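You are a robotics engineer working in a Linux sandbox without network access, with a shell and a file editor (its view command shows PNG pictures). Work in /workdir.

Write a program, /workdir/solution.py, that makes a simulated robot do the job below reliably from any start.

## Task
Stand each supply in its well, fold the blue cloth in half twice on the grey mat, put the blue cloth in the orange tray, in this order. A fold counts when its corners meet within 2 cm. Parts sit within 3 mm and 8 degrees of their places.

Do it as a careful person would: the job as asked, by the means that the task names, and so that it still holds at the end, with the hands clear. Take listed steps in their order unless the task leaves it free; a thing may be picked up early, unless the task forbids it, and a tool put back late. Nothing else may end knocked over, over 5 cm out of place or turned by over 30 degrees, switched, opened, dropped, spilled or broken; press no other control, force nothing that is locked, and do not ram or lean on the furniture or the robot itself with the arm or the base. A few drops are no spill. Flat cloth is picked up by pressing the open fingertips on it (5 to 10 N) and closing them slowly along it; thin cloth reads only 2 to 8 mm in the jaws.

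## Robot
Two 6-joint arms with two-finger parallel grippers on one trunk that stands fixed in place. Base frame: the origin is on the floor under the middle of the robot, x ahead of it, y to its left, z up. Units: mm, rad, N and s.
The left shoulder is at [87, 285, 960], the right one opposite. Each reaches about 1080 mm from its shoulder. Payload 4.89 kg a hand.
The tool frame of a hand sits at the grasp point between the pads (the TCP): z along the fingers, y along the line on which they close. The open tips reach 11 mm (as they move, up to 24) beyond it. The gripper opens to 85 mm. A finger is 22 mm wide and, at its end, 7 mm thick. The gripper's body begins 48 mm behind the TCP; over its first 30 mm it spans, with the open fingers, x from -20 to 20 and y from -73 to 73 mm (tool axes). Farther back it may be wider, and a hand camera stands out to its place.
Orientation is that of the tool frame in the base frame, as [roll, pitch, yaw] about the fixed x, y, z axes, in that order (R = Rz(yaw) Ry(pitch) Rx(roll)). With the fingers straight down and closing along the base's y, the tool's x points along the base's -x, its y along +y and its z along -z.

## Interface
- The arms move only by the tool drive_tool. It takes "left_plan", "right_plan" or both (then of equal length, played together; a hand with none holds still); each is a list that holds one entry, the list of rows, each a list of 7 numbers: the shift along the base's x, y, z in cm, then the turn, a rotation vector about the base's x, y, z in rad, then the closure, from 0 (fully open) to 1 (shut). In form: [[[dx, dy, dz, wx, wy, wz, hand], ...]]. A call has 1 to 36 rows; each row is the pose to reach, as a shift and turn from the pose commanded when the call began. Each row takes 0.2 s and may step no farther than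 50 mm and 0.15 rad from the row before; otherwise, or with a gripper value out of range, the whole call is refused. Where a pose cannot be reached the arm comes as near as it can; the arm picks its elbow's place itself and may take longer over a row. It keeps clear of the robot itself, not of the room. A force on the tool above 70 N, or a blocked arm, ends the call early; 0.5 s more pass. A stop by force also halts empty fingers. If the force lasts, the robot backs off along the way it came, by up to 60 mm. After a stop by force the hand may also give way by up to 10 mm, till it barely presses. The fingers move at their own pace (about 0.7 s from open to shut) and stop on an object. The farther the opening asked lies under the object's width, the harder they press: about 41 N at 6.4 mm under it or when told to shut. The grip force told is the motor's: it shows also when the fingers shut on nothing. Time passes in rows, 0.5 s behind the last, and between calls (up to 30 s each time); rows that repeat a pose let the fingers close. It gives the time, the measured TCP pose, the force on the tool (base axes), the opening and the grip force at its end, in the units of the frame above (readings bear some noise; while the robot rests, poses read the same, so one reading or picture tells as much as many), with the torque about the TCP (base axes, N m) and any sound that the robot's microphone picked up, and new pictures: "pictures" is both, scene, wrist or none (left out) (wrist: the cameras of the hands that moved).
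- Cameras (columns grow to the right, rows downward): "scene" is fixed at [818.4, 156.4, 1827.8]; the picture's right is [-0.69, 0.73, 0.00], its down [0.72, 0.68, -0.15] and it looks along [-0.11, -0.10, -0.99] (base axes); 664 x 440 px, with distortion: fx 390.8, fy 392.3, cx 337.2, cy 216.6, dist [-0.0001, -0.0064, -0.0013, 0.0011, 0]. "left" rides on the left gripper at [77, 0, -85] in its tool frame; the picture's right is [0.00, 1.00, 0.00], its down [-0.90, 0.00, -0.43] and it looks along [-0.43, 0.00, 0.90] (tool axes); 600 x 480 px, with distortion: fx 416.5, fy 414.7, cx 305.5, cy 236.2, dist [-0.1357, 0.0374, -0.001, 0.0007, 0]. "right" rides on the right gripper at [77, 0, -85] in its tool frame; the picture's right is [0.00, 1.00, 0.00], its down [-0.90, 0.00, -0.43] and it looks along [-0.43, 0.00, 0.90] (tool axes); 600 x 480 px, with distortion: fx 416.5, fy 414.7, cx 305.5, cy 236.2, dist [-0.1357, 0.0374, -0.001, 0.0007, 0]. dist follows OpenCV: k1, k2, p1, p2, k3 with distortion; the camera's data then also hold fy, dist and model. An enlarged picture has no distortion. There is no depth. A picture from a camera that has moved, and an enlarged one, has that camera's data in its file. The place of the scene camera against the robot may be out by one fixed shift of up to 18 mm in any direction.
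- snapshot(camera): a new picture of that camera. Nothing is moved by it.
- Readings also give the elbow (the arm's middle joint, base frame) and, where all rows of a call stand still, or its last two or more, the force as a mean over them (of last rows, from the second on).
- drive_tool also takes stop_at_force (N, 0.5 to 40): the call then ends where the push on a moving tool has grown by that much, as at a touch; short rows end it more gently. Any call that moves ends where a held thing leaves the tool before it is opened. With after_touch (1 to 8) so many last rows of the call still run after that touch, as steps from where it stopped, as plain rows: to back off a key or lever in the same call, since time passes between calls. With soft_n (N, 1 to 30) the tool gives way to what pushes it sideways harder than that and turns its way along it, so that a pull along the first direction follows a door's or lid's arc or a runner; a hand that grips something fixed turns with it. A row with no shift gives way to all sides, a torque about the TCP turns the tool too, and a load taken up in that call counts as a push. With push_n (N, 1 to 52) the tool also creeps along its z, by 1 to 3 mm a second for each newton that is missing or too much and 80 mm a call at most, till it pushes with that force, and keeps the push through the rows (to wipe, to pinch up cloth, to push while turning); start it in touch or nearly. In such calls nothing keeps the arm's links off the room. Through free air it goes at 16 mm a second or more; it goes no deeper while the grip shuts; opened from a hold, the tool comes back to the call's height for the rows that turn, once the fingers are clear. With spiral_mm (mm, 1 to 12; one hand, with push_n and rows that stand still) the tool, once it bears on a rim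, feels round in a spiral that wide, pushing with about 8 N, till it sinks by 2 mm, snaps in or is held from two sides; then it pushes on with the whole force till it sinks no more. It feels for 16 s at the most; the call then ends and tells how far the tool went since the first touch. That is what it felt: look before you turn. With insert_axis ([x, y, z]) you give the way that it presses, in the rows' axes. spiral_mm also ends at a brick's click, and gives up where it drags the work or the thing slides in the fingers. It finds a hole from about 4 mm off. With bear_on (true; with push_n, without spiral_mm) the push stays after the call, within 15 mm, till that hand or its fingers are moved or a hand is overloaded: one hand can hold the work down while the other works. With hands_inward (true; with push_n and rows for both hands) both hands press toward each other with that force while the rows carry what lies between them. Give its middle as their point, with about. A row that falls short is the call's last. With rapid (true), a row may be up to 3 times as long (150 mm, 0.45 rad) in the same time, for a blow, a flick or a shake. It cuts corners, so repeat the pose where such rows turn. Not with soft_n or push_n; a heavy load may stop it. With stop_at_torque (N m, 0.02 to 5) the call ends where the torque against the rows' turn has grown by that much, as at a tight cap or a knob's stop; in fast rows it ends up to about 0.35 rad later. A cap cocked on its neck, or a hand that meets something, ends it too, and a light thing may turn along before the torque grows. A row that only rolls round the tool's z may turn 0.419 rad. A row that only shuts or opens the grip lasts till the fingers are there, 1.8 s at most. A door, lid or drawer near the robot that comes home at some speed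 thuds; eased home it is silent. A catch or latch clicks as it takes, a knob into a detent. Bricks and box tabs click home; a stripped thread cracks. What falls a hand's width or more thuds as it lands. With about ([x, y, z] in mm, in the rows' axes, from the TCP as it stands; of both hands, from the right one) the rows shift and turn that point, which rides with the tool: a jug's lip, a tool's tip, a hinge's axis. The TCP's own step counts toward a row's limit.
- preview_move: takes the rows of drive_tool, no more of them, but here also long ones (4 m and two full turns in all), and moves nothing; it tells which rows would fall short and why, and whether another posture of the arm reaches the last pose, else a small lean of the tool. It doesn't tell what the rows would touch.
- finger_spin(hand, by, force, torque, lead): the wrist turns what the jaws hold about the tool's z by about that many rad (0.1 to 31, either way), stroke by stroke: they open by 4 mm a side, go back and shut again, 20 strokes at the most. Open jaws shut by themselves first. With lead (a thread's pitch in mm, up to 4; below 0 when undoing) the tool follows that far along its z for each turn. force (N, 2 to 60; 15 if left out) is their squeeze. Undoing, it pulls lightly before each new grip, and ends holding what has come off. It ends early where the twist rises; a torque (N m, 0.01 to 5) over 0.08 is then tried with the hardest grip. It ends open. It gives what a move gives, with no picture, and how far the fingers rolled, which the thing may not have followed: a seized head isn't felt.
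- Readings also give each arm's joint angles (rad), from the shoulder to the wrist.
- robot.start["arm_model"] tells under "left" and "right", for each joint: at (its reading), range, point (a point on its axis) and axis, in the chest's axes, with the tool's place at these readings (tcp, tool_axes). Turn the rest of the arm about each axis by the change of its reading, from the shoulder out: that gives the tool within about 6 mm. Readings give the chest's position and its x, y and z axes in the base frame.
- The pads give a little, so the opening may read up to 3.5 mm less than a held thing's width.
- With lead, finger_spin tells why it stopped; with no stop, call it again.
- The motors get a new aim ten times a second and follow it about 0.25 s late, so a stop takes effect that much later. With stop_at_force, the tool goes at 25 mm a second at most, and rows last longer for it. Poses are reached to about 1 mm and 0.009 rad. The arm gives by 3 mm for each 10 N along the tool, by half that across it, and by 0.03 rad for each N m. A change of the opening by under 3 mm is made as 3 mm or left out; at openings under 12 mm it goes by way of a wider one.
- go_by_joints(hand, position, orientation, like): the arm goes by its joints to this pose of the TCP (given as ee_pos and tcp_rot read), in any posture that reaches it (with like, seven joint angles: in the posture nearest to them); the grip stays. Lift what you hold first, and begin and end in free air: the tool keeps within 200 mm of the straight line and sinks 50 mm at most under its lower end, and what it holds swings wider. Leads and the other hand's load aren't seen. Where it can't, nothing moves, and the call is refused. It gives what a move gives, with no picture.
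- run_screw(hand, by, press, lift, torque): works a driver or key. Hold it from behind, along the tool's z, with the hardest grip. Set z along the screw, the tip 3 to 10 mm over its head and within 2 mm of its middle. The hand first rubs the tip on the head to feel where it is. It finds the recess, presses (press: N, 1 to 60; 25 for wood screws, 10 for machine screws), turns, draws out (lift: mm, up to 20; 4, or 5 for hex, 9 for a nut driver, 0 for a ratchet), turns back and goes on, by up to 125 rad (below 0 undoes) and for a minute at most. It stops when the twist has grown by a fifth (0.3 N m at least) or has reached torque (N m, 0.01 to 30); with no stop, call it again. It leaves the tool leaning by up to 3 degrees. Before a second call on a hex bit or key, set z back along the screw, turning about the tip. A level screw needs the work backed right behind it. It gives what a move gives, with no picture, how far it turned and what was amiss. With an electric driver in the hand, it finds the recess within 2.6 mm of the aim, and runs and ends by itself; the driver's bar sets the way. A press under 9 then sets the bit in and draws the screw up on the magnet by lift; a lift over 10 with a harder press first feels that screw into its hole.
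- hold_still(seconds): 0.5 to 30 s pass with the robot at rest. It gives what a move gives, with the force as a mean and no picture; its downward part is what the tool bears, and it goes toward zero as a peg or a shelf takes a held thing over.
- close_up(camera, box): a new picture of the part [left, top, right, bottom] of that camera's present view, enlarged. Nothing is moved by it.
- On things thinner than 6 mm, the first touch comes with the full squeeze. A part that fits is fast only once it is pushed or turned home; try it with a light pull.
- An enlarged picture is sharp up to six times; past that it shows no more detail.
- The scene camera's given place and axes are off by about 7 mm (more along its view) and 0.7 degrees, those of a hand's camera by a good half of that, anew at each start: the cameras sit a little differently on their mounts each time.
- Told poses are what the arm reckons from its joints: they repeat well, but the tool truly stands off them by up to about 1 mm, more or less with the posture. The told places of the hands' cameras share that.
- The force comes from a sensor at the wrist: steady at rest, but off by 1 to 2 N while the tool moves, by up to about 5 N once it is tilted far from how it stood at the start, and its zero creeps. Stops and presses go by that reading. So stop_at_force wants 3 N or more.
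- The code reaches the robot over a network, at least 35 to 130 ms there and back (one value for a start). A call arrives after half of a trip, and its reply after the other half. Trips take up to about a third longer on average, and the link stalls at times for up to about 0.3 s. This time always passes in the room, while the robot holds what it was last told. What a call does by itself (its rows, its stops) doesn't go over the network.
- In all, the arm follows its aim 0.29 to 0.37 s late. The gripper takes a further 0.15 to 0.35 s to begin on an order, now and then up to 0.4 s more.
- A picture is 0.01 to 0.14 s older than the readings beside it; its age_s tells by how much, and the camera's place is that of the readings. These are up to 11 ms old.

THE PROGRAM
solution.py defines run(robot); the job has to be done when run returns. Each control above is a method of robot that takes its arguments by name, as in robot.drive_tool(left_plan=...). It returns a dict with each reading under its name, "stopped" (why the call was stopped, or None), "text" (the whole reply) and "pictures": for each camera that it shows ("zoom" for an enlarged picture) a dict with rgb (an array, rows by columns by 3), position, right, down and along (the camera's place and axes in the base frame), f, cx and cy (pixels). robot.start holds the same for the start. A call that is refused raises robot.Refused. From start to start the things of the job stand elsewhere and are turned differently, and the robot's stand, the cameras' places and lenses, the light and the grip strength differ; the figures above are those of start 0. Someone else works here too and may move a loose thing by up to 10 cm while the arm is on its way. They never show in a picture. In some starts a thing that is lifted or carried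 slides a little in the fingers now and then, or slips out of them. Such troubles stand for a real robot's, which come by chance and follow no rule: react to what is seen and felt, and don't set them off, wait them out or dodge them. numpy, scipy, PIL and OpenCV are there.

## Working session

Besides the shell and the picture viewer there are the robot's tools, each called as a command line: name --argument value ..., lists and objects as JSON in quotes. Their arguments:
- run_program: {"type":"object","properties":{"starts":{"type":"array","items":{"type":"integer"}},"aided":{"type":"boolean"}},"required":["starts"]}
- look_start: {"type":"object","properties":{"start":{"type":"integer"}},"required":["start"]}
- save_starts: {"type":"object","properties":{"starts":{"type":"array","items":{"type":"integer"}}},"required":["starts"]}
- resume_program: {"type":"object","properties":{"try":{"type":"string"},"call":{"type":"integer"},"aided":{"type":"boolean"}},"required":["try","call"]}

Start 0 reads:
clock: 0.0
left_ee_pos: [568.0, 386.1, 1049.2]
left_tcp_rot: [-3.142, 0.0, 3.141]
left_ft_force: [0.0, 0.0, 0.0]
left_wrist_torque: [0.0, 0.0, 0.0]
left_gripper_width: 85.2
left_gripper_force: 0.0
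left_joint angles: [-0.199, 0.024, 0.0, 1.787, 1.812, 1.571, -0.199]
left_elbow: [72.0, 415.0, 1384.7]
right_ee_pos: [548.5, -115.4, 1090.1]
right_tcp_rot: [3.14, 0.004, 3.14]
right_ft_force: [0.0, 0.0, 0.0]
right_wrist_torque: [0.0, 0.0, 0.0]
right_gripper_width: 85.2
right_gripper_force: 0.0
right_joint angles: [0.323, 0.166, 0.0, 1.527, 1.695, 1.569, 0.323]
right_elbow: [123.9, -390.9, 1378.8]
chest position: [-0.0, 0.0, 960.2]
chest axes: [[1.0, -0.0004, 0.0], [0.0004, 1.0, 0.0], [0.0, 0.0, 1.0]]
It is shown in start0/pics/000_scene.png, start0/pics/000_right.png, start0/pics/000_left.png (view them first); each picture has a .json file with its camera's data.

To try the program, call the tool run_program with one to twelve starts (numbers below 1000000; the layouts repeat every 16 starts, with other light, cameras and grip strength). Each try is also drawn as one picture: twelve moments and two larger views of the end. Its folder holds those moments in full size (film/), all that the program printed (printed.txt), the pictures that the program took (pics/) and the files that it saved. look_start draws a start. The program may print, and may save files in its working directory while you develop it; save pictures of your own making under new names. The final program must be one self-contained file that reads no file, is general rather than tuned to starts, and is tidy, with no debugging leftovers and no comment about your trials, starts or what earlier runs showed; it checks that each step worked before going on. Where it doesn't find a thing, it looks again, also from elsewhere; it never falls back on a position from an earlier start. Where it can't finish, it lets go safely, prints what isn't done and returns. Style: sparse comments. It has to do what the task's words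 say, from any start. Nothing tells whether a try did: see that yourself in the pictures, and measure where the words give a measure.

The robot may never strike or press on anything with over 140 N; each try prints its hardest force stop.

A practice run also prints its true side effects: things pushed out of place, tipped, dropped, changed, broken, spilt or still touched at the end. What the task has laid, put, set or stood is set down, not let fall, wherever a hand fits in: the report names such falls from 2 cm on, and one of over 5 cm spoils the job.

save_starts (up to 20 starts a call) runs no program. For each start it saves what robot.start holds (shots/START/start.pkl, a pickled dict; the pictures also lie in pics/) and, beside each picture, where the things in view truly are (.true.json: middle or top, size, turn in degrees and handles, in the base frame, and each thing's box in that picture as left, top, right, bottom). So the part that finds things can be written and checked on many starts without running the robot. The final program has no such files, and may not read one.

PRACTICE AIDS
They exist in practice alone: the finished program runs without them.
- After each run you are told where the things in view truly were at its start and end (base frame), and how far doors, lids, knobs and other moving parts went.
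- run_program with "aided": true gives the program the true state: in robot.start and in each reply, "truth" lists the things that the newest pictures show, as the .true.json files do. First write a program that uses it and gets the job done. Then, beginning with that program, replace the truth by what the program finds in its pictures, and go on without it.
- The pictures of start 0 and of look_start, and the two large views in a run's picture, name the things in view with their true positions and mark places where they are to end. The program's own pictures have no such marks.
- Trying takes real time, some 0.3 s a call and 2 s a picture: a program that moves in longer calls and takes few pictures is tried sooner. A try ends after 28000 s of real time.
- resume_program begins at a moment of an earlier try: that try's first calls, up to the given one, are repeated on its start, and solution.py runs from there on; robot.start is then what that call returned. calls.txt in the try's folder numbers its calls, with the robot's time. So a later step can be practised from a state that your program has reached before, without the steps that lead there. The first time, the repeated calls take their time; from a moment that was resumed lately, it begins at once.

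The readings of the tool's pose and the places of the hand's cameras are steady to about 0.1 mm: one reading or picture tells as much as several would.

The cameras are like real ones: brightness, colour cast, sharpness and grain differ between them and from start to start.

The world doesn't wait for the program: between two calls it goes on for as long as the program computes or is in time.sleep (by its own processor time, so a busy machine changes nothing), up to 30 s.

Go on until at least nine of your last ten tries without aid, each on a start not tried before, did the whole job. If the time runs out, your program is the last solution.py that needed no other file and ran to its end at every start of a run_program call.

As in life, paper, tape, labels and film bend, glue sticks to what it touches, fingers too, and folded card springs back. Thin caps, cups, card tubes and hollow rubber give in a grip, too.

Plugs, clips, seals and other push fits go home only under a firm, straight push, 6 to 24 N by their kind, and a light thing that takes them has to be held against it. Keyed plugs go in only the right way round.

```bash
cd /workdir && ls -laR . | head -50 && cat start0/pics/*.json; nproc; free -g; python3 -c "import cv2, scipy, numpy; print(cv2.__version__, scipy.__version__, numpy.__version__)"
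```

```text
.:
total 16
drwxr-xr-x  4 agent agent 4096 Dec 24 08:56 .
drwxr-xr-x 22 root  root  4096 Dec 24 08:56 ..
drwxr-xr-x  2 agent agent 4096 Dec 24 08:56 pics
drwxr-xr-x  3 agent agent 4096 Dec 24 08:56 start0

./pics:
total 8
drwxr-xr-x 2 agent agent 4096 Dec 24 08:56 .
drwxr-xr-x 4 agent agent 4096 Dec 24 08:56 ..

./start0:
total 12
drwxr-xr-x 3 agent agent 4096 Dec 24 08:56 .
drwxr-xr-x 4 agent agent 4096 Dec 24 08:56 ..
drwxr-xr-x 2 agent agent 4096 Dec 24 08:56 pics

./start0/pics:
total 976
drwxr-xr-x 2 agent agent   4096 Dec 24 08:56 .
drwxr-xr-x 3 agent agent   4096 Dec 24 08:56 ..
-rw-r--r-- 1 agent agent    271 Jan  1  1970 000_left.json
-rw-r--r-- 1 agent agent 297590 Jan  1  1970 000_left.png
-rw-r--r-- 1 agent agent    271 Jan  1  1970 000_right.json
-rw-r--r-- 1 agent agent 288101 Jan  1  1970 000_right.png
-rw-r--r-- 1 agent agent    274 Jan  1  1970 000_scene.json
-rw-r--r-- 1 agent agent 386742 Jan  1  1970 000_scene.png
{"position": [491.5, 386.6, 1132.7], "right": [0.0007, 1.0, 0.0015], "down": [0.9024, -0.0014, 0.4309], "along": [0.4309, 0.0011, -0.9024], "f": 416.5, "cx": 305.5, "cy": 236.2, "fy": 414.7, "dist": [-0.1357, 0.0374, -0.001, 0.0007, 0], "model": "radial", "age_s": 0.041}{"position": [471.2, -115.7, 1174.6], "right": [0.0014, 1.0, 0.0041], "down": [0.9011, -0.003, 0.4335], "along": [0.4335, 0.0031, -0.9011], "f": 416.5, "cx": 305.5, "cy": 236.2, "fy": 414.7, "dist": [-0.1357, 0.0374, -0.001, 0.0007, 0], "model": "radial", "age_s": 0.047}{"position": [818.4, 156.4, 1827.8], "right": [-0.6853, 0.7282, 0.0], "down": [0.7203, 0.6779, -0.147], "along": [-0.107, -0.1007, -0.9891], "f": 390.8, "cx": 337.2, "cy": 216.6, "fy": 392.3, "dist": [-0.0001, -0.0064, -0.0013, 0.0011, 0], "model": "radial", "age_s": 0.033}2
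               total        used        free      shared  buff/cache   available
Mem:               3           0           3           0           0           3
Swap:              0           0           0
4.12.0 1.16.1 2.3.5
```

View /workdir/start0/pics/000_scene.png

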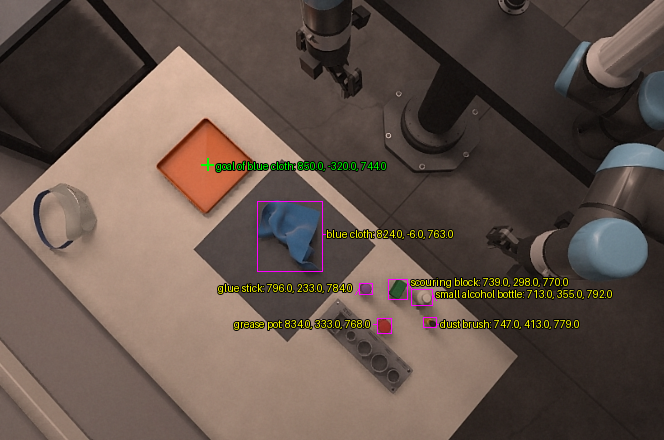

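View /workdir/start0/pics/000_right.png

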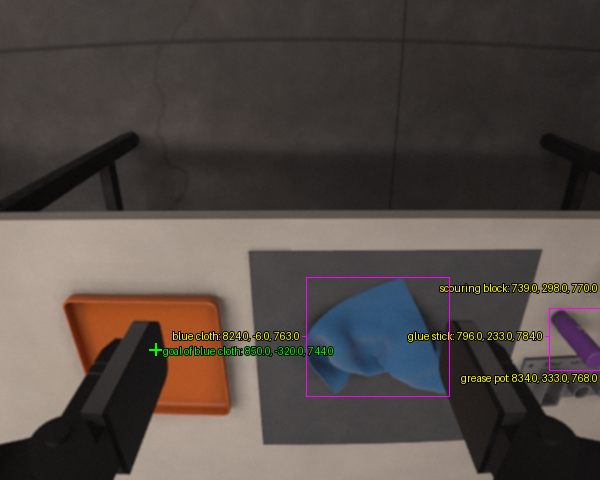

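View /workdir/start0/pics/000_left.png

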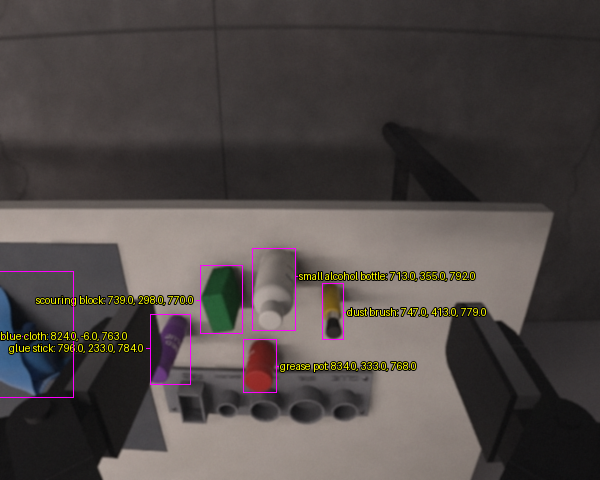

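save_starts --starts '[0,1,2,3,4,5,6,7,8,9,10,11,12,13,14,15]'

```text
shots/0: start.pkl, pics/000_scene.true.json, pics/000_right.true.json, pics/000_left.true.json
shots/1: start.pkl, pics/000_scene.true.json, pics/000_right.true.json, pics/000_left.true.json
shots/2: start.pkl, pics/000_scene.true.json, pics/000_right.true.json, pics/000_left.true.json
shots/3: start.pkl, pics/000_scene.true.json, pics/000_right.true.json, pics/000_left.true.json
shots/4: start.pkl, pics/000_scene.true.json, pics/000_right.true.json, pics/000_left.true.json
shots/5: start.pkl, pics/000_scene.true.json, pics/000_right.true.json, pics/000_left.true.json
shots/6: start.pkl, pics/000_scene.true.json, pics/000_right.true.json, pics/000_left.true.json
shots/7: start.pkl, pics/000_scene.true.json, pics/000_right.true.json, pics/000_left.true.json
shots/8: start.pkl, pics/000_scene.true.json, pics/000_right.true.json, pics/000_left.true.json
shots/9: start.pkl, pics/000_scene.true.json, pics/000_right.true.json, pics/000_left.true.json
shots/10: start.pkl, pics/000_scene.true.json, pics/000_right.true.json, pics/000_left.true.json
shots/11: start.pkl, pics/000_scene.true.json, pics/000_right.true.json, pics/000_left.true.json
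shots/12: start.pkl, pics/000_scene.true.json, pics/000_right.true.json, pics/000_left.true.json
shots/13: start.pkl, pics/000_scene.true.json, pics/000_right.true.json, pics/000_left.true.json
shots/14: start.pkl, pics/000_scene.true.json, pics/000_right.true.json, pics/000_left.true.json
shots/15: start.pkl, pics/000_scene.true.json, pics/000_right.true.json, pics/000_left.true.json
```

```bash
cd /workdir && ls -R shots/0; cat shots/0/pics/000_scene.true.json; python3 -c "
import pickle
s=pickle.load(open('shots/0/start.pkl','rb'))
for k,v in s.items():
    if k!='pictures': print(k, v)
    else:
        for c,p in v.items(): print(c,{a:(b if a!='rgb' else b.shape) for a,b in p.items()})
"
```

```text
shots/0:
pics
start.pkl

shots/0/pics:
000_left.json
000_left.png
000_left.true.json
000_right.json
000_right.png
000_right.true.json
000_scene.json
000_scene.png
000_scene.true.json
{"time_s": 0.0, "things": [{"name": "glue stick", "centre": [796.0, 233.0, 784.0], "size": [26.0, 26.0, 88.0], "yaw": -140.0, "tilt": 0, "foot_top_z": [740.0, 828.0], "box": [359, 283, 372, 294]}, {"name": "small alcohol bottle", "centre": [713.0, 355.0, 792.0], "size": [38.0, 38.0, 104.0], "yaw": -173.0, "tilt": 0, "foot_top_z": [740.0, 844.0], "box": [411, 289, 432, 305]}, {"name": "grease pot", "centre": [834.0, 333.0, 768.0], "size": [32.0, 32.0, 56.0], "yaw": -11.0, "tilt": 0, "foot_top_z": [740.0, 796.0], "box": [377, 318, 391, 333]}, {"name": "dust brush", "centre": [747.0, 413.0, 779.0], "size": [19.0, 19.0, 78.0], "yaw": -75.0, "tilt": 0, "foot_top_z": [740.0, 818.0], "box": [423, 317, 436, 327]}, {"name": "scouring block", "centre": [739.0, 298.0, 770.0], "size": [24.0, 46.0, 60.0], "yaw": -80.0, "tilt": 0, "foot_top_z": [740.0, 800.0], "box": [388, 279, 407, 299]}, {"name": "blue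 cloth", "centre": [824.0, -6.0, 763.0], "corners": [[802.0, -111.0, 766.0], [895.0, -69.0, 765.0], [841.0, 119.0, 757.0], [726.0, 4.0, 743.0]], "top_z": 808.0, "own_corners": [[841.0, 119.0, 757.0], [834.0, 20.0, 743.0], [895.0, -69.0, 765.0], [726.0, 4.0, 743.0]], "lies_open": 0.31, "box": [257, 201, 322, 271]}, {"name": "grey mat", "top": [865.0, 0.0, 742.0], "size": [360.0, 350.0], "yaw": -90.0}, {"name": "care tray", "top": [850.0, -320.0, 744.0], "size": [194.0, 194.0], "yaw": -90.0}]}stopped None
text clock: 0.0
left_ee_pos: [568.0, 386.1, 1049.2]
left_tcp_rot: [-3.142, 0.0, 3.141]
left_ft_force: [0.0, 0.0, 0.0]
left_wrist_torque: [0.0, 0.0, 0.0]
left_gripper_width: 85.2
left_gripper_force: 0.0
left_joint angles: [-0.199, 0.024, 0.0, 1.787, 1.812, 1.571, -0.199]
left_elbow: [72.0, 415.0, 1384.7]
right_ee_pos: [548.5, -115.4, 1090.1]
right_tcp_rot: [3.14, 0.004, 3.14]
right_ft_force: [0.0, 0.0, 0.0]
right_wrist_torque: [0.0, 0.0, 0.0]
right_gripper_width: 85.2
right_gripper_force: 0.0
right_joint angles: [0.323, 0.166, 0.0, 1.527, 1.695, 1.569, 0.323]
right_elbow: [123.9, -390.9, 1378.8]
chest position: [-0.0, 0.0, 960.2]
chest axes: [[1.0, -0.0004, 0.0], [0.0004, 1.0, 0.0], [0.0, 0.0, 1.0]]
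clock 0.0
left_ee_pos [568.0, 386.1, 1049.2]
left_tcp_rot [-3.142, 0.0, 3.141]
left_ft_force [0.0, 0.0, 0.0]
left_wrist_torque [0.0, 0.0, 0.0]
left_gripper_width 85.2
left_gripper_force 0.0
left_joint angles [-0.199, 0.024, 0.0, 1.787, 1.812, 1.571, -0.199]
left_elbow [72.0, 415.0, 1384.7]
right_ee_pos [548.5, -115.4, 1090.1]
right_tcp_rot [3.14, 0.004, 3.14]
right_ft_force [0.0, 0.0, 0.0]
right_wrist_torque [0.0, 0.0, 0.0]
right_gripper_width 85.2
right_gripper_force 0.0
right_joint angles [0.323, 0.166, 0.0, 1.527, 1.695, 1.569, 0.323]
right_elbow [123.9, -390.9, 1378.8]
chest position [-0.0, 0.0, 960.2]
chest axes [[1.0, -0.0004, 0.0], [0.0004, 1.0, 0.0], [0.0, 0.0, 1.0]]
scene {'position': array([ 818.4,  156.4, 1827.8]), 'right': array([-0.6853,  0.7282,  0.    ]), 'down': array([ 0.7203,  0.6779, -0.147 ]), 'along': array([-0.107 , -0.1007, -0.9891]), 'f': 390.8, 'cx': 337.2, 'cy': 216.6, 'fy': 392.3, 'dist': array([-0.0001, -0.0064, -0.0013,  0.0011,  0.    ]), 'model': 'radial', 'age_s': 0.033, 'rgb': (440, 664, 3)}
right {'position': array([ 471.2, -115.7, 1174.6]), 'right': array([0.0014, 1.    , 0.0041]), 'down': array([ 0.9011, -0.003 ,  0.4335]), 'along': array([ 0.4335,  0.0031, -0.9011]), 'f': 416.5, 'cx': 305.5, 'cy': 236.2, 'fy': 414.7, 'dist': array([-0.1357,  0.0374, -0.001 ,  0.0007,  0.    ]), 'model': 'radial', 'age_s': 0.047, 'rgb': (480, 600, 3)}
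left {'position': array([ 491.5,  386.6, 1132.7]), 'right': array([7.0e-04, 1.0e+00, 1.5e-03]), 'down': array([ 0.9024, -0.0014,  0.4309]), 'along': array([ 0.4309,  0.0011, -0.9024]), 'f': 416.5, 'cx': 305.5, 'cy': 236.2, 'fy': 414.7, 'dist': array([-0.1357,  0.0374, -0.001 ,  0.0007,  0.    ]), 'model': 'radial', 'age_s': 0.041, 'rgb': (480, 600, 3)}
arm_model {'left': {'at': [-0.19984, 0.02426, 0.0, 1.78792, 1.812, 1.5708, -0.19984], 'range': [[-2.96706, 2.96706], [-1.65806, 1.95477], [0.0, 0.0], [0.03491, 2.86234], [-1.15192, 4.76475], [-2.96706, 2.96706], [-3.05433, 3.05433]], 'point': [[60.0, 420.0, 0.0], [87.4, 284.7, 0.0], [87.4, 284.7, 0.0], [71.5, 415.2, 424.9], [444.6, 490.7, 331.2], [469.8, 366.3, 331.2], [567.8, 386.1, 231.1]], 'axis': [[0.0, 0.0, -1.0], [-0.1985, 0.9801, 0.0], [0.0, 0.0, 0.0], [-0.1985, 0.9801, 0.0], [0.1985, -0.9801, 0.0], [0.9801, 0.1985, -0.0003], [0.0003, 0.0001, 1.0]], 'slides': [False, False, False, False, False, False, False], 'tcp': [567.7, 386.1, 89.1], 'tool_axes': [[-1.0, 0.0, 0.0003], [0.0, 1.0, -0.0001], [-0.0003, -0.0001, -1.0]]}, 'right': {'at': [0.32219, 0.16528, 0.0, 1.52646, 1.69506, 1.5694, 0.32306], 'range': [[-2.96706, 2.96706], [-1.65806, 1.95477], [0.0, 0.0], [0.03491, 2.86234], [-1.15192, 4.76475], [-2.96706, 2.96706], [-3.05433, 3.05433]], 'point': [[60.0, -420.0, 0.0], [16.3, -289.1, 0.0], [16.3, -289.1, 0.0], [124.1, -391.2, 419.2], [493.2, -268.0, 371.9], [453.0, -147.5, 371.9], [548.1, -115.6, 272.3]], 'axis': [[0.0, 0.0, 1.0], [-0.3167, 0.9485, 0.0], [0.0, 0.0, 0.0], [-0.3167, 0.9485, 0.0], [0.3167, -0.9485, 0.0], [-0.9485, -0.3167, -0.0034], [0.0027, 0.0024, -1.0]], 'slides': [False, False, False, False, False, False, False], 'tcp': [548.5, -115.3, 130.2], 'tool_axes': [[-1.0, 0.0009, -0.0027], [0.0009, 1.0, 0.0024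], [0.0027, 0.0024, -1.0]]}}
```

```bash
cd /workdir && mkdir -p view && python3 -c "
import pickle, numpy as np, cv2
for cam in ['scene','left','right']:
  for g in range(4):
    ims=[]
    for i in range(g*4,g*4+4):
        s=pickle.load(open(f'shots/{i}/start.pkl','rb'))
        im=s['pictures'][cam]['rgb'][:,:,::-1].copy()
        cv2.putText(im,str(i),(5,25),0,1,(0,255,255),2)
        ims.append(im)
    print([i.shape for i in ims])
    cv2.imwrite(f'view/{cam}_{g}.png',np.vstack([np.hstack(ims[:2]),np.hstack(ims[2:])]))
"
```

```text
[(440, 664, 3), (440, 664, 3), (440, 664, 3), (440, 664, 3)]
[(440, 664, 3), (440, 664, 3), (440, 664, 3), (440, 664, 3)]
[(440, 664, 3), (440, 664, 3), (440, 664, 3), (440, 664, 3)]
[(440, 664, 3), (440, 664, 3), (440, 664, 3), (440, 664, 3)]
[(480, 600, 3), (480, 600, 3), (480, 600, 3), (480, 600, 3)]
[(480, 600, 3), (480, 600, 3), (480, 600, 3), (480, 600, 3)]
[(480, 600, 3), (480, 600, 3), (480, 600, 3), (480, 600, 3)]
[(480, 600, 3), (480, 600, 3), (480, 600, 3), (480, 600, 3)]
[(480, 600, 3), (480, 600, 3), (480, 600, 3), (480, 600, 3)]
[(480, 600, 3), (480, 600, 3), (480, 600, 3), (480, 600, 3)]
[(480, 600, 3), (480, 600, 3), (480, 600, 3), (480, 600, 3)]
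[(480, 600, 3), (480, 600, 3), (480, 600, 3), (480, 600, 3)]
```

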